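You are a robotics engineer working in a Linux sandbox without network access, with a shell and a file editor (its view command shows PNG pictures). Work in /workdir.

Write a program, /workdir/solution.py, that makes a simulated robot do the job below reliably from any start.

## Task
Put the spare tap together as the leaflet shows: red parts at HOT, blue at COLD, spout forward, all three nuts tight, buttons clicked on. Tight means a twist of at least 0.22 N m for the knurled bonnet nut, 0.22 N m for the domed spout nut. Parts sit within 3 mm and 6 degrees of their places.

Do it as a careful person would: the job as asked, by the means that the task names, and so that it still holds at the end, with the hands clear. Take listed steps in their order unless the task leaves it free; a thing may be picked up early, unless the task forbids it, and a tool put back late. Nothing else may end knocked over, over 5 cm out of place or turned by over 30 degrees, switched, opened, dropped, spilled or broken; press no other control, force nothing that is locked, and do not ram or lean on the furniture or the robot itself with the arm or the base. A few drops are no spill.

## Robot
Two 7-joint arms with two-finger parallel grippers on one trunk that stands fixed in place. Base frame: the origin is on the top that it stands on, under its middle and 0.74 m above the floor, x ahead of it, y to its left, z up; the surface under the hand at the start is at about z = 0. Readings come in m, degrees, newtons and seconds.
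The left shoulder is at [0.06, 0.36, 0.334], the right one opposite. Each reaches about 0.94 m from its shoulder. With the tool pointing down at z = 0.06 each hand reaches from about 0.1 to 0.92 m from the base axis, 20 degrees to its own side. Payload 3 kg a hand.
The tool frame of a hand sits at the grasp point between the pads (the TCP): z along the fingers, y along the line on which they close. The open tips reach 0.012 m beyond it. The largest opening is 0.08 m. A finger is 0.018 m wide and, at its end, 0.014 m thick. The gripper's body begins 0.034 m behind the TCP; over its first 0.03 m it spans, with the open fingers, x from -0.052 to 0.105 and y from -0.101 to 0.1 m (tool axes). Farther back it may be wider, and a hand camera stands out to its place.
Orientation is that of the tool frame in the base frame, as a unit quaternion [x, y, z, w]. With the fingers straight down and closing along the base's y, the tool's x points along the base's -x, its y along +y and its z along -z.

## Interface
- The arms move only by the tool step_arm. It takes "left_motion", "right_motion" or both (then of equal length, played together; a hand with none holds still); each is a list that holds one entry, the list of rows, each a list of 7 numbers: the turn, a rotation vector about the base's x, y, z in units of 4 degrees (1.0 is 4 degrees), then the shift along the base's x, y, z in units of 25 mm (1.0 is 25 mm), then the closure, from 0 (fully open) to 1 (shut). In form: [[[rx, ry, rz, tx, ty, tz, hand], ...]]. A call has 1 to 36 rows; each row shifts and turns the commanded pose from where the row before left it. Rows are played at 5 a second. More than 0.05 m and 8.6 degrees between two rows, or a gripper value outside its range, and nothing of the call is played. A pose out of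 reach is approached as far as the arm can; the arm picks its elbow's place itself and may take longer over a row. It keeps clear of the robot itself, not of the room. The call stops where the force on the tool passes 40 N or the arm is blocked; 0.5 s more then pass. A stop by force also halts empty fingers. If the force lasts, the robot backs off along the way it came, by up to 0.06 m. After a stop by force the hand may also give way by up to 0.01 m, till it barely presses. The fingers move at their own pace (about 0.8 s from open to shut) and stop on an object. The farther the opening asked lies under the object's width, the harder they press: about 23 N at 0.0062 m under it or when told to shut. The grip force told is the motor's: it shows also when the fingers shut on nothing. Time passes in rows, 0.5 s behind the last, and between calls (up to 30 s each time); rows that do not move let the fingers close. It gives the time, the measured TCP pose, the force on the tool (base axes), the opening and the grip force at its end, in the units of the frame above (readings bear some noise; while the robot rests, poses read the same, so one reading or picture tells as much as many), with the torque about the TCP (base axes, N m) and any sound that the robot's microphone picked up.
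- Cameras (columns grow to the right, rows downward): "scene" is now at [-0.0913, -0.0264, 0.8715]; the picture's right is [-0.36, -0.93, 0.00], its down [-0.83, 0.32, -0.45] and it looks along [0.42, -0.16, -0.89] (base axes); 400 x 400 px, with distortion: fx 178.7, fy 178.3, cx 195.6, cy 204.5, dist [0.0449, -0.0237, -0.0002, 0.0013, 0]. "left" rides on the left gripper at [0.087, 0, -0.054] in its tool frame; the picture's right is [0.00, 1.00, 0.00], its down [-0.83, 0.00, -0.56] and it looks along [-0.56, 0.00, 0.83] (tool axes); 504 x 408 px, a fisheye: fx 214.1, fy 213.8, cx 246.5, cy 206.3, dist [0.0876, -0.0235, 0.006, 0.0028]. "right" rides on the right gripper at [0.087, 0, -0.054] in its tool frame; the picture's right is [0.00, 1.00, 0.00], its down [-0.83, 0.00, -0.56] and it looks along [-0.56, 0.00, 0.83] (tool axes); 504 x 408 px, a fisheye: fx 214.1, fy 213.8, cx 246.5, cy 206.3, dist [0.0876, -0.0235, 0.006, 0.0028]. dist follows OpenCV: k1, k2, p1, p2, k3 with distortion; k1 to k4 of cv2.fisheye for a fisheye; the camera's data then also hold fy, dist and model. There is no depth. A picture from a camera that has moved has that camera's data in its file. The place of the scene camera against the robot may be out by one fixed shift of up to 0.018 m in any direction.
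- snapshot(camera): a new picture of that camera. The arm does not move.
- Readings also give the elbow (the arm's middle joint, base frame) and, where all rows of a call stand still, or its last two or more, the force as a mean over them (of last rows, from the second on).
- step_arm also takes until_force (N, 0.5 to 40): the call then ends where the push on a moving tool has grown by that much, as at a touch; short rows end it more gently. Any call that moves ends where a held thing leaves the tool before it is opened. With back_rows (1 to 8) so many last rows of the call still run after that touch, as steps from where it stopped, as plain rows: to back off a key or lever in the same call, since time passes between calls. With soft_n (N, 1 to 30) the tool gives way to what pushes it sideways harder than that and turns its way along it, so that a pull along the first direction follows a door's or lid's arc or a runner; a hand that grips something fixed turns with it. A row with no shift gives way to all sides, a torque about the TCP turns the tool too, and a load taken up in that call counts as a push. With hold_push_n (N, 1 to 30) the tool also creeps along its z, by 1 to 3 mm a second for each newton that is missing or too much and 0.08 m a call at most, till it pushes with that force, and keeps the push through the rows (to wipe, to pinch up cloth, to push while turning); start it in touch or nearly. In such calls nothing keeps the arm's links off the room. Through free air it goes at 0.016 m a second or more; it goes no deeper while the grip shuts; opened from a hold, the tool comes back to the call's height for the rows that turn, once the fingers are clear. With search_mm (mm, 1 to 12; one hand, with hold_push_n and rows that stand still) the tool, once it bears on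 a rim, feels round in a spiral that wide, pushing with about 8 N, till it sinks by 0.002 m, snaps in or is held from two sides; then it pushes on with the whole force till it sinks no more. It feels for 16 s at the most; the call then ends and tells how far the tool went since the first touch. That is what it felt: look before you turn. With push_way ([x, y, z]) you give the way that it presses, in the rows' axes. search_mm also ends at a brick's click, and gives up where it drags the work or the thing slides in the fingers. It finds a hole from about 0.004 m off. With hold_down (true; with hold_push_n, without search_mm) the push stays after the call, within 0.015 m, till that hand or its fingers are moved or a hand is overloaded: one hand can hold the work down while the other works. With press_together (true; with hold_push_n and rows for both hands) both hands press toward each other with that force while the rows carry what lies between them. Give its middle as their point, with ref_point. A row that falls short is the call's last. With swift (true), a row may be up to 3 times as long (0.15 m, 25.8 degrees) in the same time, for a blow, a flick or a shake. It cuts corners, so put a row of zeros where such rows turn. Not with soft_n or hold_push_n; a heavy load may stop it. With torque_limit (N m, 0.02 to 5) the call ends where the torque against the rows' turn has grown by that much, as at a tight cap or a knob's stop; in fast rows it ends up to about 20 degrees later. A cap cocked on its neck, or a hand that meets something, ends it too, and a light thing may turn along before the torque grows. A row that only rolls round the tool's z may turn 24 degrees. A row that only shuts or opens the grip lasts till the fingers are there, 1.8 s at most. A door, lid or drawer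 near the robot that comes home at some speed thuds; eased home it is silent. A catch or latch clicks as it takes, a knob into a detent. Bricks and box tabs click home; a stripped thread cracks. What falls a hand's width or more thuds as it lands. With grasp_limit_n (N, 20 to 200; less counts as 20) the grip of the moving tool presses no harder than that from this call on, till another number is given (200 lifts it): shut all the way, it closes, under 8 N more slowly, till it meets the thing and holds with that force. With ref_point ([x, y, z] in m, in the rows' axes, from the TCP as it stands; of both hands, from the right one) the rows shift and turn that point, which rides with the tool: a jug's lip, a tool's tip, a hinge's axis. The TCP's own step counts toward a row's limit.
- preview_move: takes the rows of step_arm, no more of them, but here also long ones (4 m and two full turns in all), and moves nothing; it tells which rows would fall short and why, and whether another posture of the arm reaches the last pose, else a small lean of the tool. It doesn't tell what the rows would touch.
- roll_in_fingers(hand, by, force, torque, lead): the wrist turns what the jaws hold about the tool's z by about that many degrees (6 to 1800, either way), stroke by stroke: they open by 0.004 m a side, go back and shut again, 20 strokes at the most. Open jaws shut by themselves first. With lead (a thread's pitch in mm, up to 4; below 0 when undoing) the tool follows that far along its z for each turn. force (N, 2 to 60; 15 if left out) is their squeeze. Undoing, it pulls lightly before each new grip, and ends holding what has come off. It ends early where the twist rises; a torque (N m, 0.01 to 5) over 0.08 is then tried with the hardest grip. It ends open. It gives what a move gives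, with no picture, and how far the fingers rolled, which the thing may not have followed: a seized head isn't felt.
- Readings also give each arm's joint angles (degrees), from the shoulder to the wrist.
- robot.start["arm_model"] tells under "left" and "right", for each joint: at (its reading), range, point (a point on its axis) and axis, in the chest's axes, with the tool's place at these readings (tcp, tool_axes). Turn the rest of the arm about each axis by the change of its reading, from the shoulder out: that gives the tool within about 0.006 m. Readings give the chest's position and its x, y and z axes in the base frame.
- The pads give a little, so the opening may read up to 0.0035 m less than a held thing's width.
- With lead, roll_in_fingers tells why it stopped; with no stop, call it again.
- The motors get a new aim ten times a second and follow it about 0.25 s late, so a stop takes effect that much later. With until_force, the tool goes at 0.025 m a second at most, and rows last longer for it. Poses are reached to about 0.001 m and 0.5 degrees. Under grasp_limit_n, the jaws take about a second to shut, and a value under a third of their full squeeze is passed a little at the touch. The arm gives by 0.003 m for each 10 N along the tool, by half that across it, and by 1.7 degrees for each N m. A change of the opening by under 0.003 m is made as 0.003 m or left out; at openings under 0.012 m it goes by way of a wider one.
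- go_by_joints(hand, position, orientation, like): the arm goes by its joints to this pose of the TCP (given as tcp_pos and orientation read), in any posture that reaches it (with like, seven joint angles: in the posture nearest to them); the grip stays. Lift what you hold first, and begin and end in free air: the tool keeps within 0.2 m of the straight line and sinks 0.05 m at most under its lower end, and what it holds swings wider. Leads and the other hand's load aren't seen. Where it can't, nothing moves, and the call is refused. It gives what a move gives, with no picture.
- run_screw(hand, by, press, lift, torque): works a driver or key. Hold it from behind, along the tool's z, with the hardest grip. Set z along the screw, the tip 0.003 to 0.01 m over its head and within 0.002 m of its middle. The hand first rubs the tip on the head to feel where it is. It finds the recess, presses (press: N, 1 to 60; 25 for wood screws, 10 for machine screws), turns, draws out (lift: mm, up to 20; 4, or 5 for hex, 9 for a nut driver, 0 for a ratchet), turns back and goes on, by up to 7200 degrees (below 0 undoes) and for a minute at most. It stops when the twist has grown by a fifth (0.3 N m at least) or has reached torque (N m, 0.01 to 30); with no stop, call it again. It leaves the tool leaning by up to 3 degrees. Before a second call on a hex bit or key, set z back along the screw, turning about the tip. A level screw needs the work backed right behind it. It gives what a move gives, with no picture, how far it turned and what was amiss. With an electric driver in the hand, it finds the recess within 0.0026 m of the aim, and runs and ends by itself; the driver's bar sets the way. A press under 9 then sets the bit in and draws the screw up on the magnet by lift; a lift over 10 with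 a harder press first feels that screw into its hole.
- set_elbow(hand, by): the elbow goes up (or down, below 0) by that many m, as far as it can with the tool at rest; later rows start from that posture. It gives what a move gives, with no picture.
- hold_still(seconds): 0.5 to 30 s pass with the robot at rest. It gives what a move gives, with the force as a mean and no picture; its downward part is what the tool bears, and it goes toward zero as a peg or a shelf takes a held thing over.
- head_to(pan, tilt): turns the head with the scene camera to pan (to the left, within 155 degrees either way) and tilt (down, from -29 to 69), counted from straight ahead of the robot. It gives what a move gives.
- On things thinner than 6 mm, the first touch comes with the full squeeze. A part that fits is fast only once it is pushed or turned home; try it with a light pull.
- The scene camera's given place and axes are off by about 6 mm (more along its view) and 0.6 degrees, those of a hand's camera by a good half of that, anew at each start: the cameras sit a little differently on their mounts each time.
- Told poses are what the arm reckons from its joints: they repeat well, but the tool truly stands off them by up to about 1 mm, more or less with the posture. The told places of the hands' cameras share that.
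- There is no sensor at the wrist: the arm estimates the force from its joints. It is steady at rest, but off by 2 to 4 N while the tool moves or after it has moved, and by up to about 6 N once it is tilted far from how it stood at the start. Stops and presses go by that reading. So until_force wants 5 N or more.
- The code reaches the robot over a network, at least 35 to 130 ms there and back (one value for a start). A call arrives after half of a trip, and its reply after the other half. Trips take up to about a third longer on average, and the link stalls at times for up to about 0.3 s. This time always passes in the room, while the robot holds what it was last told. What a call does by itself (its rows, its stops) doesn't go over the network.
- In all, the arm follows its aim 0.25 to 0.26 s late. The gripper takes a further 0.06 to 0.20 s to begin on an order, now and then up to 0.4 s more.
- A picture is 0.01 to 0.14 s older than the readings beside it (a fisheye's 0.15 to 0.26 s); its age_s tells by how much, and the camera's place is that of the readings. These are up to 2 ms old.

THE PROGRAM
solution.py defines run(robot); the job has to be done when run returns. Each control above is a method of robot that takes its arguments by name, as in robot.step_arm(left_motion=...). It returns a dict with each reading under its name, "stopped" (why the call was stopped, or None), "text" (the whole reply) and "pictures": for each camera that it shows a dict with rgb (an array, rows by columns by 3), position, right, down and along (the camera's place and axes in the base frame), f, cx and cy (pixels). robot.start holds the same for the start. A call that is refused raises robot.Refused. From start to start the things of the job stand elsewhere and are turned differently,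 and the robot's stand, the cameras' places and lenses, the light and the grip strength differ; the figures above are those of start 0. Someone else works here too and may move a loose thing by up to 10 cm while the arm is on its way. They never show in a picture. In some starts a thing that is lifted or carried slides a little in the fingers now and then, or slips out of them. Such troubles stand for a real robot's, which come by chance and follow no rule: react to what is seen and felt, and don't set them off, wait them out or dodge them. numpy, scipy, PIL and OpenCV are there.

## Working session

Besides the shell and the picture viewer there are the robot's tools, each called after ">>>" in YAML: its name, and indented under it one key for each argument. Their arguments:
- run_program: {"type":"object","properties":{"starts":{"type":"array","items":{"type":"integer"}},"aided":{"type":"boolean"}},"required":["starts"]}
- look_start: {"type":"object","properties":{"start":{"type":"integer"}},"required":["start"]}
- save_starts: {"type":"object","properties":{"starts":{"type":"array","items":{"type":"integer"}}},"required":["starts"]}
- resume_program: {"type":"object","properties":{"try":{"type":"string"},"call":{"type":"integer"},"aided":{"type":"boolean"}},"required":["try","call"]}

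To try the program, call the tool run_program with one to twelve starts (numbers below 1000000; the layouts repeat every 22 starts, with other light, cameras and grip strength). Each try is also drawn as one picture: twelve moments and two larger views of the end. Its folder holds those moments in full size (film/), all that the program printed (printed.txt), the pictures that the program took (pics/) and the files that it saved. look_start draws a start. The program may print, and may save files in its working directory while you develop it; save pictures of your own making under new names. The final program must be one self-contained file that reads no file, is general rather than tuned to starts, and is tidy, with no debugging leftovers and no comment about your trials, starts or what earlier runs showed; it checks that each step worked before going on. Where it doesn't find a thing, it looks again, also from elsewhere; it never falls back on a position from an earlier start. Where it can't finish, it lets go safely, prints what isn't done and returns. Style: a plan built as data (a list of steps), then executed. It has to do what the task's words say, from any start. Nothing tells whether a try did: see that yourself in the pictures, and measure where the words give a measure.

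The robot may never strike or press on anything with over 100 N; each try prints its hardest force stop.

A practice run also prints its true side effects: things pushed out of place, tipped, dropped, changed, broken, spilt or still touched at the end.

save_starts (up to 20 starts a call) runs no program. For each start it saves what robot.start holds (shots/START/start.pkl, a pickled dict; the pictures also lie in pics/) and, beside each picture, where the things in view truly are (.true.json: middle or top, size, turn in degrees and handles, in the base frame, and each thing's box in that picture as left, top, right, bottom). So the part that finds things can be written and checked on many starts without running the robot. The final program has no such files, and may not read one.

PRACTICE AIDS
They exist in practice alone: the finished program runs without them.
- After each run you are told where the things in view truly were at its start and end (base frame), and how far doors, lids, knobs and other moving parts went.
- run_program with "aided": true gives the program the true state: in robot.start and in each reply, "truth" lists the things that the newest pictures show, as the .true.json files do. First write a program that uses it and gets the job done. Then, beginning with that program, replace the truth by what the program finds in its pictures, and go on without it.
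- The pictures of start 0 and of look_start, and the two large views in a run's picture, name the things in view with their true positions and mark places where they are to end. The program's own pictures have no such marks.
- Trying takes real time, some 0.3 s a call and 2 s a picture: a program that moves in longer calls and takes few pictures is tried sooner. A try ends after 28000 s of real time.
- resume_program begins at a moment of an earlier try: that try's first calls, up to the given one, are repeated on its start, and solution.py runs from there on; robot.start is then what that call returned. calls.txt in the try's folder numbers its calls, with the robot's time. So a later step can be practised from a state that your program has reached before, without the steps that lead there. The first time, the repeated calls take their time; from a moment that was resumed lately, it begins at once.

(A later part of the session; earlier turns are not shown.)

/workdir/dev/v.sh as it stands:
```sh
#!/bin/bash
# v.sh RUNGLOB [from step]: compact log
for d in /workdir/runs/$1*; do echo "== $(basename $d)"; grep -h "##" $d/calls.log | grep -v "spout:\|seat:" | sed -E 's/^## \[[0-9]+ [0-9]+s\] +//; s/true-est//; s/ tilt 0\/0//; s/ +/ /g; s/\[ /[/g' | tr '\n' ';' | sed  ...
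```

```bash
cd /workdir; ls runs | tail -20; wc -l src/*.py
```

```text
056_start102
056_start106
056_start97
056_start98
056_start99
057_start106
058_start101
059_start111
059_start115
059_start116
059_start122
059_start127
059_start129
060_start116
061_start121
061_start123
061_start125
061_start126
061_start128
061_start138
    98 src/a_head.py
   260 src/b_view.py
   201 src/b_wfit.py
    61 src/c_tap.py
    67 src/c_tz_room.py
   172 src/d_parts.py
    76 src/d_tumbled.py
   122 src/e_spout.py
   178 src/g_arm.py
   186 src/h_bench.py
   200 src/i_scout.py
   615 src/j_handle.py
   400 src/k_fit.py
    28 src/l_plan.py
    12 src/m_run.py
  2676 total
```

```bash
cd /workdir; cat dev/u.sh; dev/u.sh 061_start125 2>&1 | cut -c1-500 | tail -60
```

```text
#!/bin/bash
# compact log, repeats dropped
/workdir/dev/v.sh "$@" | sed -E 's/held [^;]*;//g; s/moved \[[^]]*\] //g; s/ @ [^;]*>([a-z_<>]+>[a-z_]+>[a-z_]+);/ @\1;/g' | python3 -c "
import sys,re
for l in sys.stdin:
    out=[];seen={}
    for p in l.strip().split(';'):
        p=re.sub(r'(-?\d\d+)\.\d?',r'\1',p)
        if p.startswith('TROUBLE'):
            seen[p]=seen.get(p,0)+1
            if seen[p]>1: continue
        if p.startswith('scan') and out and out[-1].startswith('scan'): out[-1]=re.sub(r'\+\d+$','',out[-1])+'+%d'%(int((re.findall(r'\+(\d+)$',out[-1]) or [0])[0])+1); continue
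        out.append(p)
    print(';'.join(out))
"
== 061_start125
tap [389 -150 -0. ] -0.19 [array([0.4, -0.4, -4.7, -0.6, 4.1, -1. ]), array([-0.2, 0.4, -1.7, 4.4, -5.2, 1.7])];
0 rubber seat at HOT;close bearing ring [285 -115 ] right lean0 0.96 [0.1 0.5 0. ];set aside bearing ring [327 132 0. ];close rubber seat [382 261] right lean0 None;scan [382 261 5.3];close rubber seat [405 188] right lean0 0.76 [-0.1 0.5 0. ];port [-0.3 -0.1];foot -0.0 [0.3 2.3 0. ] ;done [0.9 0.9 0. ];
1 rubber seat at COLD;close rubber seat [117 1.2] right lean22 0.84 [3.4 1. 0. ];c15 ;port [0.3 0.6];foot 0.4 [1. 0.6 -2. ] ;done [1. 204 0. ];
2 red cartridge at HOT;close red cartridge [320 241] right lean15 0.95 [0.4 0.3 0. ];port [-0.2 0.1];foot 1.3 [1.3 0.9 -1.1] ;done [0.8 0.7 0. ];
3 blue cartridge at COLD;close blue cartridge [306 -7. ] right lean0 0.86 [1.4 1.6 0. ];port [-0.2 0. ];foot -0.3 [0.3 2.9 -0.2] ;done [1.4 0.7 0. ];
4 bonnet nut at HOT;close bonnet nut [238 143 ] right lean0 0.93 [0.9 0.6 0. ];port [0. 0.];foot 0.9 [-2.2 2.2 -1.6] ;turned 1190;done [0.6 0.8 0. ];
5 bonnet nut at COLD;close bonnet nut [154 208] right lean15 0.93 [0.1 0.8 0. ];c7 unsuited;TROUBLE the right arm was stopped: stopped in row 4 (right hand): the  th @take>move>follow;scan [154 207 47];traced bonnet nut [154 207 40] [(0.95, array([170, 212, 6.]), False)] truly [(array([170, 213, 8.]), 0), (array([390, -48, 60]), 0)] ;
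5 bonnet nut at COLD;examined bonnet nut 0.95 [170 212 7. ] -> 0.84 [-0. 0.2 0. ];close bonnet nut [170 212] right lean20 0.97 [0.3 1. 0. ];c9 unsuited;set aside bonnet nut [248 116 0.];close bonnet nut [248 116] right lean0 0.95 [0.5 0.5 0. ];port [0. 0.];foot 0.7 [0.6 1.6 -1.5] ;turned 1145;done [1.2 0.8 0. ];
6 knob at HOT;close knob [504 112 ] right lean0 0.82 [0.4 1.4 0. ];port [0. 0.];foot -0.1 [1.7 0.3 -0.2] ;done [0.6 0.8 -0. ];
7 knob at COLD;close knob [410 117] right lean0 0.70 [0.3 0.6 0. ];port [0. 0.];foot 0.0 [0.3 1.1 -1.7] ;done [1.2 -0.2 -0. ] tilt 1/0;
8 red button at HOT;close red button [277 -216] right lean20 0.82 [0.9 0.3 0. ];port [0. 0.];foot -0.3 [-1.9 1.8 -1.1] heard: snap;done [0.6 0.8 0. ];
9 blue button at COLD;close blue button [262 -286] right lean28 0.73 [1.2 0.8 0. ];c14 ;port [0. 0.];foot -0.3 [0.3 -1.1 -1.1] heard: snap;done [1.2 0.8 0. ];
10 diverter on the post;close diverter [389 38] right lean0 0.85 [1. 1. 0.];port [0.1 0.2];foot 0.3 [-1. 1.6 -2.6] ;done [0.8 1.6 0. ];
11 bearing ring on the post;close bearing ring [97 -183] right lean30 0.95 [1. -0.1 0. ];c8 ;port [0.4 0.5];foot -0.0 [1.6 1.6 -4. ] ;done [0.5 0.3 -0. ];
12 spout on the post;close spout [276 -334] right lean31 0.59 [2.1 -0.4 0.1] tilt 17/16 yaw -2.0/-2;c13 unsuited;scan [312 -572 23];set aside spout [233 -572 2.8];close spout [233 -572] right lean11 0.60 [0.8 -1.3 0.2] tilt 11/11 yaw 91/92;foot 13 [-3.6 1.4 -3.5];
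13 spout facing forward;spout z58 [-2.8 15 16] tilt 3/0 yaw -87/-78;swing -9.6;spout z57 [-2.6 9.9 15] tilt 4/1 yaw -88/-82;swing -5.3;TROUBLE the spout does not show on its post @ carry_out>swivel>sight_fitted_spout;
13 spout facing forward;TROUBLE the spout does not show on its post @ carry_out>swivel>sight_fitted_spout;
13 spout facing forward;spout z56 [-4.7 18 15] tilt 4/2 yaw -88/-75;swing -12;spout z57 [-2.3 8.9 14] tilt 4/2 yaw -88/-83;swing -4.3;spout z57 [-3.4 -15 13] tilt 4/2 yaw -88/260;swing 13;spout z56 [-2.7 -9.9 13] tilt 4/3 yaw -89/263;swing 9.6;spout z55 [-3.5 -8.7 13] tilt 5/3 yaw -89/263;swing 9.7;TROUBLE the spout does not come to its place @ _run_code>carry_out>swivel;
13 spout facing forward;spout z54 [-5.4 19 13] tilt 5/3 yaw -90/-77;swing -10;TROUBLE the spout does not show on its post @ carry_out>swivel>sight_fitted_spout;
13 spout facing forward;spout z54 [-4.4 5.8 13] tilt 5/4 yaw -90/-86;
14 bearing ring on the post;close bearing ring [327 132] right lean0 0.97 [0.6 0.5 0. ];port [0.1 0.1];foot 2.1 [-2.7 1.6 -1.8] ;done [0.8 0.7 1. ] tilt 3/0;
15 domed nut on the post;close domed nut [295 59] right lean0 0.61 [0.2 -1.1 -0. ];port [1. 0.1];foot 1.1 [1. 3.1 -0.6] ;turned 1116;done [-0.1 0.7 0. ];
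16 spout facing forward;spout z57 [-1.2 0.7 -0.9] tilt 0/1 yaw -92/268;end;
```

```bash
cd /workdir; cat src/k_fit.py
```

```text
# ---------------------------------------------------------------- fitting the parts

@dataclass(frozen=True)
class Aim:
    """What the camera finds on a port: a shape round its axis, from which height up, and its tone."""
    shape: Shape
    low: float
    tone: object

    @property
    def top(self):
        return self.shape.skin[:, 2].max()


@dataclass(frozen=True, eq=False)
class Step:
    """One part onto one port.

    The part's foot is led down to the height rests, pushed with so many newtons, and belongs at the height home.
    It gets there by that push, with a click, by a drop or by screwing. A swivel turns the fitted spout forward.
    """
    kind: Kind
    port: str
    aim: Aim
    rests: float
    home: float
    push: float = 6.0
    by: str = "push"

    @property
    def name(self):
        place = "facing forward" if self.by == "swivel" else "on the post" if self.port == "post" else f"at {self.port.upper()}"
        return f"{self.kind.name} {place}"

    def placed(self, tap):
        """The part as it is to end."""
        return Sighting(self.kind, tap @ Pose(PORTS[self.port] * (1, 1, 0) + UP * self.home, turn("z", 180)))


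THREAD_PITCH = 1.5 * MM
THREAD_TURN = 1000  # at least, from where a nut takes to where it is home
HOVER = 0.028
STROKE = 135        # the wrist's twist either side of its middle while screwing
NUT_DRAG = 3.0      # the domed nut takes the spout this far round with it as it comes tight
POST_TOP = Shape.turned([(102, 103.1, 12.35)], [(103.1, 7.4)])


def port_colours(view, axis, low, high):
    """The colours on the side of a brass port that faces the camera, in level arcs between two heights."""
    toward = unit((view.pose.p - axis) * (1, 1, 0))
    arc = np.array([turn("z", angle) @ toward * PORT_RADIUS for angle in range(-35, 36, 7)])
    return view.colours(axis + arc + np.multiply.outer(np.arange(low, high, 0.002), UP)[:, None])[0]


def shows_home(view, step, axis):
    """Whether a picture shows the part on its place: by its colour, or else by how much of the brass port it hides."""
    look, top, hides = step.kind.look, PORTS[step.port][2], step.home + step.kind.height
    if look.tone in (red, blue):
        scores = silhouette([view], look.face, Pose(axis + UP * step.home), look.tone, look.contrast, level_shifts(0.003))
        return scores.max() > 0.3
    bare = goldenness(port_colours(view, axis, hides + 0.005, top - 0.001)) > 0.08
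    hidden = brass(port_colours(view, axis, DECK + 0.002, min(hides - 0.005, top))) < 0.25
    return step.kind.radius < PORT_RADIUS or (all(bare.mean(1) > 0.4) and hidden.sum() >= 0.7 * hidden.size)


def came_tight(strokes, turned):
    """Whether a nut is at the end of its thread, by the last strokes' angles and by how far it was turned in all.

    It then stops two strokes in a row at once; a weak grip may slip instead, and is stopped only now and then.
    """
    at_once = len(strokes) > 1 and max(strokes[-2:]) < 45
    now_and_then = sum(angle < 1.7 * STROKE for angle in strokes[1:][-4:]) > 1
    return at_once and turned > THREAD_TURN or now_and_then and turned > THREAD_TURN + 500


class Fitter(Handler):
    """Carries out the steps of the plan."""

    def __init__(self, robot):
        super().__init__(robot)
        self.axes = {}      # by step, of the port on which its part has been left
        self.turned = collections.Counter()     # by step, how far its nut has been screwed
        self.step = None    # the one in hand
        self.judged = []    # sightings that are known to be out of the way of the steps to come
        self.lost = []      # parts that are yet to be looked for, as they were last known
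        self.troubled = False

    def attitudes(self, step, axis, grasp, relief):
        """A part's orientations on its port that leave the hand room in this grasp, the best first."""
        arm, options = self.worker, []
        for yaw in range(130, 231, 10) if step.kind is SPOUT else range(0, 360, 10):
            R = self.bench.tap.R @ turn("z", yaw + NUT_DRAG)
            pose = Pose(axis + UP * step.rests, R) @ grasp
            hover = pose + UP * (step.aim.top + HOVER - step.rests)
            room = relief.body_room(arm, pose)
            if room >= 0.002 and arm.reaches(pose) and arm.reaches(hover):
                twist = STROKE if step.by == "screw" else arm.twist(arm.pose) / 2
                cost = abs(yaw - 180) / 5 if step.kind is SPOUT else abs(arm.twist(pose) - twist) / 60
                options.append((cost + BODY_COST[room] + 4 * ramp(min(map(arm.spare_reach, (pose, hover))), 0.01, 0), R))
        return [R for _, R in sorted(options, key=lambda option: option[0])]

    def come_over(self, step, axis, grasp):
        """Take the hand to where it holds a part over its port in this grasp; gives the part's orientation."""
        relief = self.bench.relief(bare_port=step.port)
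        for R in self.attitudes(step, axis, grasp, relief)[:6]:
            if self.try_go(self.worker, Pose(axis + UP * (step.aim.top + HOVER), R) @ grasp, relief):
                return R
        raise Trouble(f"the hand has no room for the {step.name}")

    def sight_port(self, step, axis):
        """The port's axis as the camera sees it past what the hand holds."""
        arm = self.worker
        views = self.look_twice(arm, axis, self.bench.relief(bare_port=step.port))
        self.check_grip(arm)
        for view in views:
            view.blank(view.tool @ arm.held.skin)
        pose, share = fit_pose(views, step.aim.shape, Pose(axis), upright(views), (5, 3, 2, 1.5),
                               creases=False, tone=step.aim.tone, spacing=0.7 * MM, lowest=step.aim.low)
        return pose.p * (1, 1, 0) if share > 0.1 and length(pose.p - axis) < 0.006 else axis

    def lower(self, step, axis, R):
        """Lead the part down onto its place and push it home; gives the port's axis."""
        arm, axis = self.worker, self.sight_port(step, axis)

        def with_foot_at(height):
            return Pose(axis + UP * height, R) @ arm.held.pose.inverse()

        def is_down():
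            return "snap" in arm.heard if step.by == "click" else (arm.pose @ arm.held.pose).p[2] < step.rests + 0.003
        arm.move(with_foot_at(step.aim.top + 0.006), 0.012)
        arm.heard = ""
        for attempt, push in enumerate(step.push * vec(1, 1.4, 1.4)):
            if attempt == 2:
                arm.play([arm.pose] * 2, hold_push_n=8, search_mm=4, push_way=[0, 0, -1])
            if not is_down():
                arm.feel(with_foot_at(step.rests - (step.by != "drop") * (0.002 + 0.0003 * push)), push, 1.5 * MM)
            if is_down() or not arm.grips():
                break
        self.check_grip(arm)
        if not is_down():
            raise Trouble(f"the {step.name} does not go in")
        return axis

    def line_up(self, axis, R, height):
        """Hold the spout's hub upright over its post by looks down the bore; gives the post's axis."""
        arm, shifts = self.worker, level_shifts(0.005, 0.15 * MM)
        for _ in range(4):
            arm.move(Pose(axis + UP * height, R) @ arm.held.pose.inverse(), 0.008)
            view = arm.look()
            spout = hub_in_view(view, view.tool @ arm.held.pose)
            if spout is None:
                raise Trouble("the spout's hub is not where the hand should hold it")
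            arm.held.pose = arm.pose.inverse() @ spout
            axis = axis + shifts[silhouette([view], POST_TOP, Pose(axis), None, 12, shifts).argmax()]
            if length((spout.p - axis)[:2]) < 0.5 * MM and angle_between(spout.R[:, 2], UP) < 0.8:
                break
        return axis

    def lower_spout(self, step, axis, R):
        """Lead the spout's hub down its post till it is home, or at least safely on; gives the post's axis."""
        arm = self.worker
        for _ in range(3):
            for clearance in (HOVER, 0.007):
                axis = self.line_up(axis, R, step.aim.top + clearance)
            for _ in range(2):
                if not arm.feel(Pose(axis + UP * step.rests, R) @ arm.held.pose.inverse(), step.push, 1.5 * MM):
                    break
            self.check_grip(arm)
            if (arm.pose @ arm.held.pose).p[2] < step.aim.top - 0.018:
                return axis
        raise Trouble("the spout does not go onto its post")

    def press_home(self, step, axis):
        """Push a part that is stuck on its port down: a button by its top, the others with a fingertip on either side."""
        arm, top = self.worker, max(step.home + step.kind.height, 0.076)
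        arm.closure = 0.97 if step.by == "click" else 1 - 2 * (PORT_RADIUS + 0.002) / FULL_OPENING
        grasp = Pose(UP * 0.012, pointing_down())
        R = self.come_over(replace(step, kind=RING, rests=top), axis, grasp)
        arm.feel(Pose(axis + UP * (top - 0.003 - 0.0003 * step.push), R) @ grasp, max(step.push, 12), 2 * MM)
        self.withdraw(arm)

    def screw(self, step, axis):
        """Run the nut down its thread in strokes of the wrist until it resists, and tighten it till the pads slip."""
        arm, grip = self.worker, step.kind.grip
        grasp = part_grasp(step.kind, 0, 0)
        low = step.home + grasp.p[2] + 0.001

        def stroke(twist, height, stride, **options):
            start, angle = arm.pose, twist - arm.twist(arm.pose)
            shift = vec(*axis[:2], height) - start.p
            count = int(max(abs(angle) / stride, length(shift) / MM)) + 1
            arm.play([Pose(start.p + shift * k / count, turn("z", angle * k / count) @ start.R)
                      for k in range(1, count + 1)], **options)
            return arm.twist(start) - arm.twist(arm.pose)

        def take_hold():
            arm.set_opening(grip.width + 1.4 * PLAY)
            stroke(STROKE, low + THREAD_PITCH * 0.6, 22)
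            self.close_on(arm, Sighting(step.kind, grasp.inverse()), squeeze=32)
        if not arm.held:
            arm.closure = 1 - (grip.width + 1.4 * PLAY) / FULL_OPENING
            arm.feel(Pose(axis + UP * step.rests, self.come_over(step, axis, grasp)) @ grasp, 8, 4 * MM)
            take_hold()
        strokes = []
        while not came_tight(strokes, self.turned[step]):
            if len(strokes) == 12:
                raise Trouble(f"the {step.name} does not come tight")
            lead = (arm.twist(arm.pose) + STROKE) / 360 * THREAD_PITCH
            strokes.append(stroke(-STROKE, arm.pose.p[2] - lead, 12, give=4, torque_limit=0.35))
            self.turned[step] += strokes[-1]
            take_hold()
        stroke(STROKE - 70, low, 4, give=4)

    def confirm(self, step, axis):
        """See that the part is on its place; a second and third look are from other sides."""
        view = self.worker.look()
        for heading in (150, 210):
            if view and shows_home(view, step, axis):
                return
            if step.by == "drop":
                self.press_home(step, axis)
            view = self.peek(axis, heading, 0.1)
        if not (view and shows_home(view, step, axis)):
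            self.lost.append(step.placed(self.bench.tap))
            raise Trouble(f"the {step.name} does not show on its place")

    def sight_fitted_spout(self, spout):
        """Bring the record of the spout on its post up to date."""
        views = [view for heading in (100, 260) for view in [self.peek(spout.middle, heading, 0.1)] if view]

        def outlined(pose):
            return silhouette(views, SPOUT_SHAPE, pose, whiteness, 0.25)[0] if views else 0
        pose = max((Pose(spout.pose.p, turn("z", yaw) @ spout.pose.R) for yaw in range(-60, 61, 2)), key=outlined)
        if outlined(pose) < 0.2 or gleam(views, pose)[0] < 0.4:
            raise Trouble("the spout does not show on its post")
        spout.pose, _ = fit_pose(views, SPOUT_SHAPE, pose, [0.0007, 0.0007, 0.005, 0.01, 0.04, 0.05], about=pose)

    def swing(self, spout, angle):
        """Take the fitted spout by its tube and turn it round the post."""
        relief = self.bench.relief(without=[spout])
        poses = [Pose(spout.pose.p, turn("z", part) @ spout.pose.R) for part in np.linspace(0, angle, int(abs(angle) / 2) + 2)]
        for approach in itertools.islice(unlike(self.approaches(spout)), 60):
            arm, path = approach.arm, [pose @ approach.grasp for pose in poses]
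            arm.closure = 1 - (SPOUT.grip.width + PLAY) / FULL_OPENING
            if (all(map(arm.reaches, path)) and self.is_clear(arm, path, relief, 0.002)
                    and self.try_go(arm, arm.within_reach(path[0] + UP * LIFT), relief, path)):
                break
        else:
            raise Trouble("no arm finds a way to turn the spout")
        if not arm.feel(path[0], 8, 4 * MM):
            arm.set_opening(SPOUT.grip.width - 0.001)
            arm.play(path + path[-1:], give=4, until_force=20)
            arm.set_opening(SPOUT.grip.width + PLAY)
            spout.pose = poses[-1]
        self.withdraw(arm)

    def swivel(self, step):
        """See that the spout is down on its post and faces forward, and put right what is not so."""
        spout = next(seen for seen in self.bench.fitted if seen.kind is SPOUT)
        nut = next((done for done in self.axes if done.kind is DOMED_NUT), None)
        goal = step.placed(self.bench.tap).pose
        lead, leeway = (0, 4) if nut else (NUT_DRAG, 1.8)
        for _ in range(5):
            self.sight_fitted_spout(spout)
            angle = wrap(bearing(goal.R[:, 0]) + lead - bearing(spout.pose.R[:, 0]))
            if abs(angle) > leeway:
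                self.swing(spout, angle)
                if nut:
                    self.finish(nut)
            elif spout.pose.p[2] > step.home + 0.004 and not nut:
                self.press_home(step, goal.p * (1, 1, 0))
            else:
                return
        raise Trouble("the spout does not come to its place")

    def finish(self, step):
        """Screw a part on if it is a nut, let go of it and check it."""
        arm = self.worker
        try:
            if step.by == "screw":
                self.screw(step, self.axes[step])
        finally:
            if arm.held:
                self.let_go(arm)
        self.withdraw(arm)
        if step.kind is not SPOUT:
            self.confirm(step, self.axes[step])

    def note_fitted(self, step, axis, R):
        self.axes[step] = axis
        self.bench.fitted.append(Sighting(step.kind, Pose(axis + UP * step.home, R)))

    def find_all(self, plan):
        """See where the parts of all steps are."""
        self.assembled = [step.placed(self.bench.tap) for step in plan if step.by != "swivel"]
        for kind in (SPOUT, *KINDS):
            self.find(kind, sum(seen.kind is kind for seen in self.assembled))

    def clear_the_way(self):
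        """Move aside the parts that the hand could hardly take up once the steps before theirs are done."""
        bench, coming = self.bench, self.assembled[len(self.axes):]
        bench.upset &= {seen.kind for seen in coming}
        bench.loose = [seen for seen in bench.loose if seen.examined or seen.kind in bench.upset]
        for kind in (SPOUT, *KINDS):
            turns = [index for index, seen in enumerate(coming) if seen.kind is kind]
            for _ in range(3 * len(turns)):
                seen = next((seen for seen in bench.sightings(kind)[:len(turns)] if seen not in self.judged), None)
                if seen is None or turns == [0]:
                    break
                later = least_cost(self.approaches(seen, coming=coming[:turns[-1]]))
                if later > AWKWARD and not seen.examined:
                    self.examine(seen)
                elif later > AWKWARD:
                    self.move_aside(seen, min(later - 4, 2 * AWKWARD))
                self.judged.append(seen)

    def carry_out(self, step):
        """Do what is left to do of a step."""
        if step is not self.step:
            self.searched.clear()
        self.step = step
        if step.by == "swivel":
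            return self.swivel(step)
        if step not in self.axes:
            self.clear_the_way()
            self.fetch(step.kind)
            axis = step.placed(self.bench.tap).pose.p * (1, 1, 0)
            R = self.come_over(step, axis, self.worker.held.pose.inverse())
            self.note_fitted(step, (self.lower_spout if step.kind is SPOUT else self.lower)(step, axis, R), R)
        self.finish(step)

    def trace(self, lost):
        """Look for a lost part. One that was lost at its port and shows nowhere else is taken to be on it."""
        bench, step = self.bench, self.step
        goal = step.placed(bench.tap).pose if step and step.kind is lost.kind else None

        def at_the_port(seen):
            return goal is not None and length((seen.pose.p - goal.p)[:2]) < 0.008

        def count_elsewhere():
            return sum(seen.score > LIKELY and not at_the_port(seen) for seen in bench.sightings(lost.kind))
        known, self.searched[lost.kind] = count_elsewhere(), 0
        bench.upset |= {lost.kind} - {SPOUT}
        self.look_for(lost)
        for seen in bench.sightings(lost.kind):
            if not seen.examined and seen.score < SURE:
                self.examine(seen)
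        if at_the_port(lost) and count_elsewhere() > known and step in self.axes:
            del self.axes[step], bench.fitted[-1]
        elif at_the_port(lost) and count_elsewhere() <= known and step not in self.axes:
            if lost.kind is SPOUT:
                self.sight_fitted_spout(Sighting(SPOUT, goal))
            bench.loose = [seen for seen in bench.loose if not at_the_port(seen)]
            self.note_fitted(step, goal.p * (1, 1, 0), goal.R)
            if step.push > 10:
                self.press_home(step, self.axes[step])

    def recover(self):
        """Back off after a trouble, set down what a hand still holds and look for what it has lost."""
        for arm in self.arms:
            arm.play([arm.pose] * 3)
            if arm.held and not arm.grips():
                self.lost.append(self.let_go(arm))
            if arm.pose.p[2] < 0.16:
                self.withdraw(arm)
        for arm in self.arms:
            if arm.held:
                self.set_aside(arm)
            self.park(arm)
        while self.lost:
            self.trace(self.lost.pop())

    def insist(self, action, *arguments):
        """Do something, and after a trouble try again a few times; tells whether it was done."""
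        for _ in range(10):
            try:
                if self.troubled and self.bench:
                    self.recover()
                self.troubled = False
                action(*arguments)
                return True
            except Exception as trouble:    # a refused call or a fit that fails is a trouble like any other
                self.troubled = True
                print(f"Trouble: {trouble}.")
        return False

    def stand_down(self):
        """Take the hands out of the way."""
        for arm in self.arms if self.bench else ():
            self.park(arm)

    def let_everything_go(self):
        """Lower what a hand still holds till it touches, and open the hand."""
        for arm in self.arms:
            if arm.held:
                arm.feel(arm.pose + UP * -arm.pose.p[2], 6, 4 * MM)
                self.let_go(arm)
                arm.play(straight(arm.pose, arm.pose + UP * 0.1))
```

```bash
cd /workdir; cat src/e_spout.py src/l_plan.py src/m_run.py src/a_head.py
```

```text
# ---------------------------------------------------------------- finding the spout

SPOUT_SHAPE = Shape([((0, 0, 0), (0, 0, 29.8), 18.85), ((16, 0, 14.4), (158, 0, 60), 8), ((158, 0, 60), (163, 0, 55.3), 8),
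                     ((163, 0, 55.3), (165.4, 0, 44.7), 8), ((165.4, 0, 44.7), (166.4, 0, 31), 9.7)],
                    [((0, 0, 0), 13.8), ((0, 0, 29.8), 13.8)])
SPOUT = Kind("spout", SPOUT_SHAPE, Grip(0.0, 0.018), None)
SPOUT_AT_REST = turn("y", 11.5)     # upright on a table, on its hub and its nozzle
TUBE_ROOT, TUBE_END = SPOUT_SHAPE.pieces[1][:2]
TUBE_WAY = unit(TUBE_END - TUBE_ROOT)
TUBE = Pose(TUBE_ROOT, turn("y", -np.degrees(np.arcsin(TUBE_WAY[2]))))     # x along the tube, z over it
HUB_TOP = Shape.turned([(28.3, 29.8, 18.85)], [(29.8, 14.9), (28.3, 13.6)])
HUB_FOOT = Shape.turned([(0.9, 1.0, 13.6)])     # the opening, as it shows through the bore


def stripes(views, grid, known, count):
    """Pale stripes as wide as the spout's tube, each as (middle, direction)."""
    best, headings = np.zeros(grid.shape), np.zeros(grid.shape)
    for z in (0.015, 0.03, 0.045, 0.06):
        pale = fuse(views, grid, z, lambda layer: whiteness(layer.rgb) - 4, screened=False)[0]
        for heading in range(0, 180, 6):
            turned = Turned(grid, heading)
            tone = turned.of(pale)
            flanks = [turned.strip(tone, (0.025, 0.003), (0, side)) for side in (-0.0131, 0.0131)]
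            ridge = turned.strip(tone, (0.025, 0.005)) - np.maximum(*flanks)
            score = turned.back(np.minimum(*(turned.strip(ridge, (0, 0), (end, 0)) for end in (-0.025, 0.025))))
            headings, best = np.where(score > best, heading, headings), np.maximum(score, best)
    for _, xy in grid.peaks(best * ~known, 0.04, 0.05)[:count]:
        yield vec(*xy, 0), turn("z", headings[grid.cells(xy)])[:, 0]


def tube_in_space(views, middle, way):
    """Two points on the axis of the tube whose stripe was seen here."""
    stations, aside, heights = np.linspace(-0.04, 0.04, 9), np.arange(-0.018, 0.019, 1.5 * MM), np.arange(0.006, 0.08, 3 * MM)
    s, l, z = np.meshgrid(stations, aside, heights, indexing="ij")
    points = middle + s[..., None] * way + l[..., None] * cross(UP, way) + z[..., None] * UP
    score = np.zeros(s.shape)
    for view in views:
        normal = unit(cross(way, points - view.pose.p))
        rgb, shown = view.colours(points + np.multiply.outer(vec(-10, 10, -5.5, -2, 2, 5.5) * MM, normal))
        tone = whiteness(rgb)
        score += shown.all(0) * np.clip(tone[2:].mean(0) - tone[:2].mean(0), -0.2, 0.8)
    l0, z0, l1, z1 = np.indices(s.shape[1:] * 2).reshape(4, -1)
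    total = sum(score[k, np.rint(l0 + (l1 - l0) * f).astype(int), np.rint(z0 + (z1 - z0) * f).astype(int)]
                for k, f in enumerate(np.linspace(0, 1, len(stations))))
    k = int(total.argmax())
    return points[0, l0[k], z0[k]], points[-1, l1[k], z1[k]]


def gleam(views, pose, shifts=((0, 0, 0),)):
    """How well the spout's skin is pale wherever it mirrors the ceiling, for each shift of the pose."""
    groups = np.minimum(SPOUT_SHAPE.owner, 2)
    total, count = np.zeros((3, len(shifts))), np.full((3, len(shifts)), 1.0)
    for view in views:
        eye = pose.local(view.pose.p)
        sight = unit(eye - SPOUT_SHAPE.skin)
        facing = (sight * SPOUT_SHAPE.normals).sum(1)
        mirrored = (2 * facing[:, None] * SPOUT_SHAPE.normals - sight) @ pose.R[2]
        bright = np.flatnonzero((facing > 0.3) & (mirrored > 0.1))
        bright = bright[~SPOUT_SHAPE.hides(eye, SPOUT_SHAPE.skin[bright])]
        rgb, shown = view.colours(pose @ SPOUT_SHAPE.skin[bright] + np.asarray(shifts)[:, None])
        weights = (groups[bright] == np.arange(3)[:, None]) * facing[bright]
        total += weights @ (shown * paper(rgb) * ramp(rgb[..., 1], 60, 100)).T
        count += weights @ shown.T
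    return (total / count).mean(0)


def fit_spout(views, pose, reaches=(4, 2.5, 1.5, 1.5)):
    """The pose drawn onto the edges, and how well it then fits."""
    pose, share = fit_pose(views, SPOUT_SHAPE, pose, [0.005] * 3 + [0.15] * 3, reaches)
    outline = silhouette(views, SPOUT_SHAPE, pose, whiteness, 0.25)[0]
    return Sighting(SPOUT, pose, float(3.2 * share * gleam(views, pose)[0] * outline))


def spout_guesses(views, middle, way):
    """Poses of a spout whose tube shows as this stripe, the likeliest first."""
    a, b = tube_in_space(views, middle, way)
    guesses = []
    for axis, roll in itertools.product((unit(b - a), unit(a - b)), range(0, 360, 15)):
        R = turn(axis, roll) @ Rotation.align_vectors([axis, UP], [TUBE_WAY, UP], [1e4, 1])[0].as_matrix()
        pose = Pose((a + b) / 2 - R @ (TUBE_ROOT + TUBE_END) / 2, R)
        shifts = np.outer(np.arange(-0.06, 0.061, 2.5 * MM), axis)
        scores = gleam(views, pose, shifts) * (silhouette(views, SPOUT_SHAPE, pose, whiteness, 0.25, shifts) + 0.3)
        guesses.append((scores.max(), pose + shifts[scores.argmax()]))
    return [pose for _, pose in sorted(guesses, key=lambda guess: -guess[0])]


def find_spout(views, grid, ground, last=None):
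    """A sighting of the spout in any attitude, or None; ground holds the heights of what it may lie on."""
    def best_fit(near, poses):
        found = [fit_spout(near, pose, (6, 4, 2.5, 1.5, 1.5)) for pose in poses]
        return max(found, key=lambda seen: seen.score * above_ground(seen.skin))

    def above_ground(skin):
        return ramp(np.mean(skin[:, 2] < ground[TABLE.cells(skin)] - 0.008), 0.3, 0.1)

    def polished(near, seen):
        if not FAINT < seen.score < SURE:
            return seen
        return best_fit(near, [seen.pose @ TUBE @ Pose(vec(slide, 0, 0), turn("x", roll)) @ TUBE.inverse()
                               for slide in (-0.006, 0, 0.006) for roll in (-12, 0, 12)])
    found = [polished(views, best_fit(views, [last]))] if last else []
    for middle, way in stripes(views, grid, cv2.dilate(ground, disc(2))[TABLE.cells(grid.xy)] > 0.048, 4):
        near = nearest_views(views, middle + 0.03 * UP, 5)
        if len(near) > 1 and all(seen.score < 0.55 for seen in found):
            found.append(polished(near, best_fit(near, spout_guesses(near, middle, way)[:6])))
    found = [seen for seen in found if seen.score * above_ground(seen.skin) > 0.3]
    return max(found, key=lambda seen: seen.score, default=None)


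def hub_in_view(view, pose):
    """The spout's pose from a look down its bore, or None: the top rims give the hub's place, the bottom rim its lean."""
    shifts = (level_shifts(0.007, 0.4 * MM)[:, None] + np.outer(np.arange(-0.01, 0.0101, MM), UP)).reshape(-1, 3)
    pose = pose + shifts[silhouette([view], HUB_TOP, pose, None, 12, shifts).argmax()]
    pose, share = fit_pose([view], HUB_TOP, pose, [0.001] * 3 + [FIXED] * 3, (1.5, 1.5))
    shifts = level_shifts(0.004, 0.15 * MM)
    scores = (silhouette([view], HUB_FOOT, pose, goldenness, -0.6, shifts)
              + silhouette([view], HUB_FOOT, pose, whiteness, 0.8, shifts))
    top = Pose(pose @ (UP * SPOUT.height))
    lean = np.concatenate([np.zeros(3), cross(shifts[scores.argmax()], UP) / SPOUT.height])
    return top.nudged(lean) @ top.inverse() @ pose if share > 0.2 else None


# ---------------------------------------------------------------- the plan

SIDES = {"hot": red, "cold": blue}
VALVE = Aim(Shape.turned([(50, 61.4, 12.7)]), 0.052, yellowness)
FLANGE = {side: Aim(Shape.turned([(62, 64.5, 12.1), (64.5, 106.6, 4.4)]), 0.062, colour) for side, colour in SIDES.items()}
STEM = {side: Aim(FLANGE[side].shape, 0.072, colour) for side, colour in SIDES.items()}
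STEM_END = {side: Aim(Shape.turned([(100, 106.6, 4.4)]), 0.102, colour) for side, colour in SIDES.items()}
POST = Aim(Shape.turned([(50, 103.1, 12.35)]), 0.07, yellowness)
POST_END = Aim(POST.shape, 0.097, yellowness)

PLAN = [
    *(Step(SEAT, side, VALVE, 0.0565, 0.036, by="drop") for side in SIDES),
    Step(RED_CARTRIDGE, "hot", VALVE, 0.048, 0.048),
    Step(BLUE_CARTRIDGE, "cold", VALVE, 0.048, 0.048),
    *(Step(BONNET_NUT, side, FLANGE[side], 0.056, 0.052, by="screw") for side in SIDES),
    *(Step(KNOB, side, STEM[side], 0.070, 0.070, push=12) for side in SIDES),
    Step(RED_BUTTON, "hot", STEM_END["hot"], 0.102, 0.102, push=16, by="click"),
    Step(BLUE_BUTTON, "cold", STEM_END["cold"], 0.102, 0.102, push=16, by="click"),
    Step(DIVERTER, "post", POST, 0.080, 0.080),
    Step(RING, "post", POST, 0.088, 0.050, by="drop"),
    Step(SPOUT, "post", POST, 0.062, 0.058, by="drop"),
    Step(SPOUT, "post", POST, 0.058, 0.058, by="swivel"),
    Step(RING, "post", POST_END, 0.088, 0.088),
    Step(DOMED_NUT, "post", POST_END, 0.100, 0.096, by="screw"),
    Step(SPOUT, "post", POST_END, 0.058, 0.058, by="swivel"),
]


def run(robot):
    fitter, left_to_do = Fitter(robot), list(PLAN)
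    if fitter.insist(fitter.survey):
        fitter.insist(fitter.find_all, PLAN)
        while left_to_do and fitter.insist(fitter.carry_out, left_to_do[0]):
            left_to_do.pop(0)
    if not fitter.insist(fitter.stand_down):
        fitter.let_everything_go()
    for step in left_to_do:
        print(f"Not done: {step.name}.")
    if not left_to_do:
        print("The tap is assembled.")
"""Assemble the spare tap as its leaflet shows.

The hand cameras survey the table, find the tap and calibrate themselves on
its three brass ports. The leaflet is held as a list of steps; each step finds
its part, picks it, fits it and checks the result before the next one begins.

Lengths are in metres and angles in degrees, in the robot's base frame, unless
a table says millimetres.
"""
import collections
import functools
import itertools
from dataclasses import dataclass, field, replace

import cv2
import numpy as np
from scipy import ndimage, stats
from scipy.spatial.transform import Rotation

MM = 0.001
UP = np.array([0.0, 0.0, 1.0])


class Trouble(Exception):
    """Something did not go as it should; the step may be tried again."""


# ---------------------------------------------------------------- geometry

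def vec(*values):
    return np.array(values, float)


def unit(v):
    return v / (np.linalg.norm(v, axis=-1, keepdims=True) + 1e-12)


def cross(a, b):
    return a[..., [1, 2, 0]] * b[..., [2, 0, 1]] - a[..., [2, 0, 1]] * b[..., [1, 2, 0]]


def length(v):
    return float(np.linalg.norm(v))


def turn(axis, degrees):
    """Rotation matrix about 'x', 'y', 'z' or a vector."""
    axis = np.eye(3)["xyz".index(axis)] if isinstance(axis, str) else unit(axis)
    return Rotation.from_rotvec(axis * degrees, degrees=True).as_matrix()


def wrap(degrees):
    return (degrees + 180.0) % 360.0 - 180.0


def bearing(v):
    return float(np.degrees(np.arctan2(v[1], v[0])))


def angle_between(a, b):
    return float(np.degrees(np.arccos(np.clip(unit(a) @ unit(b), -1, 1))))


def angle_apart(one, other):
    """Between two orientations."""
    return float(np.degrees(Rotation.from_matrix(one @ other.T).magnitude()))


@dataclass
class Pose:
    """A place and an orientation; a @ b puts b, given in a's frame, into a's parent frame."""
    p: np.ndarray
    R: np.ndarray = field(default_factory=lambda: np.eye(3))

    def __matmul__(self, other):
        if isinstance(other, Pose):
            return Pose(self.p + self.R @ other.p, self.R @ other.R)
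        return self.p + np.asarray(other) @ self.R.T

    def __add__(self, shift):
        return Pose(self.p + shift, self.R)

    def inverse(self):
        return Pose(-self.R.T @ self.p, self.R.T)

    def local(self, points):
        return (np.asarray(points) - self.p) @ self.R

    def nudged(self, change):
        """Shifted by change[:3] and turned about its own origin by change[3:] (radians)."""
        return Pose(self.p + change[:3], Rotation.from_rotvec(change[3:]).as_matrix() @ self.R)


def pointing_down(yaw=0.0, pitch=0.0, roll=0.0):
    """Tool orientation; the camera looks along yaw, and pitch raises it over the fingers."""
    return turn("z", yaw) @ turn("x", roll) @ turn("y", pitch) @ np.diag([-1.0, 1.0, -1.0])
```

```bash
cd /workdir; grep -n "spout z\|def \|foot" dev/log.py | head -60; grep -n "sight_fitted" -A14 dev/log.py | head -40
```

```text
5:    def __init__(s, robot):
7:    def __getattr__(s, name):
8:        def call(**kw):
24:def say(*a, quiet=True):
29:def err(kind, pose):
34:def hook(cls, name, after=None, before=None):
36:    def new(*a, **k):
45:def _look(v, arm):
52:def _survey(r, s):
65:def _ex(r, s, last):
70:hook(Fitter, 'lower', lambda r, s, step, *a: say('  foot %.1f' % ((s.worker.pose @ s.worker.held.pose).p[2] * 1000 - step.rests * 1000), s.worker.force, s.worker.heard))
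73:def shows_home(*a):
78:hook(Fitter, 'lower_spout', lambda r, s, step, *a: say('  foot %.1f' % ((s.worker.pose @ s.worker.held.pose).p[2] * 1000 - step.rests * 1000), s.worker.force))
79:hook(Fitter, 'sight_fitted_spout', lambda r, s, sp: say('  spout z%.1f' % (sp.pose.p[2] * 1000), err(SPOUT, sp.pose)))
82:def _trouble(s, *a):
85:def _step(s, step):
90:def brief():
95:def restore(f, path):
79:hook(Fitter, 'sight_fitted_spout', lambda r, s, sp: say('  spout z%.1f' % (sp.pose.p[2] * 1000), err(SPOUT, sp.pose)))
80-hook(Fitter, 'screw', lambda r, s, step, axis: say('  turned %.0f' % s.turned[step]))
81-_ti = Trouble.__init__
82-def _trouble(s, *a):
83-    _ti(s, *a); say('TROUBLE', a[0][:90], '@', '>'.join(f.name for f in traceback.extract_stack()[-9:-1] if f.name not in ('new', 'run', 'insist', '<module>')))
84-Trouble.__init__ = _trouble
85-def _step(s, step):
86-    SPY.step = PLAN.index(step); say('STEP', SPY.step, step.name)
87-    b = s.bench; N = lambda L: [(x.kind.name, x.pose.p, x.pose.R, x.score) for x in L]
88-    pickle.dump(dict(n=SPY.n, tap=(b.tap.p, b.tap.R), fixtures=b.fixtures.astype(np.float16), clutter=b.clutter.astype(np.float16), top=b.top, old_edges=b.old_edges, shown=b.shown.astype(np.float16), inspected=b.inspected, loose=N(b.loose), fitted=N(b.fitted), cor=[a.correction for a in s.arms], gain=[a.gain for a in s.arms], closure=[a.closure for a in s.arms], worker=s.arms.index(s.worker)), open(f'state{SPY.step}.pkl', 'wb'))
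89-hook(Fitter, 'carry_out', before=_step)
90-def brief():
91-    import sys
92-    t, e, tb = sys.exc_info()
93-    return f'{t.__name__}: {e} @ ' + ' > '.join(f'{f.name}:{f.lineno}' for f in traceback.extract_tb(tb) if f.name not in ('new', 'run'))
```

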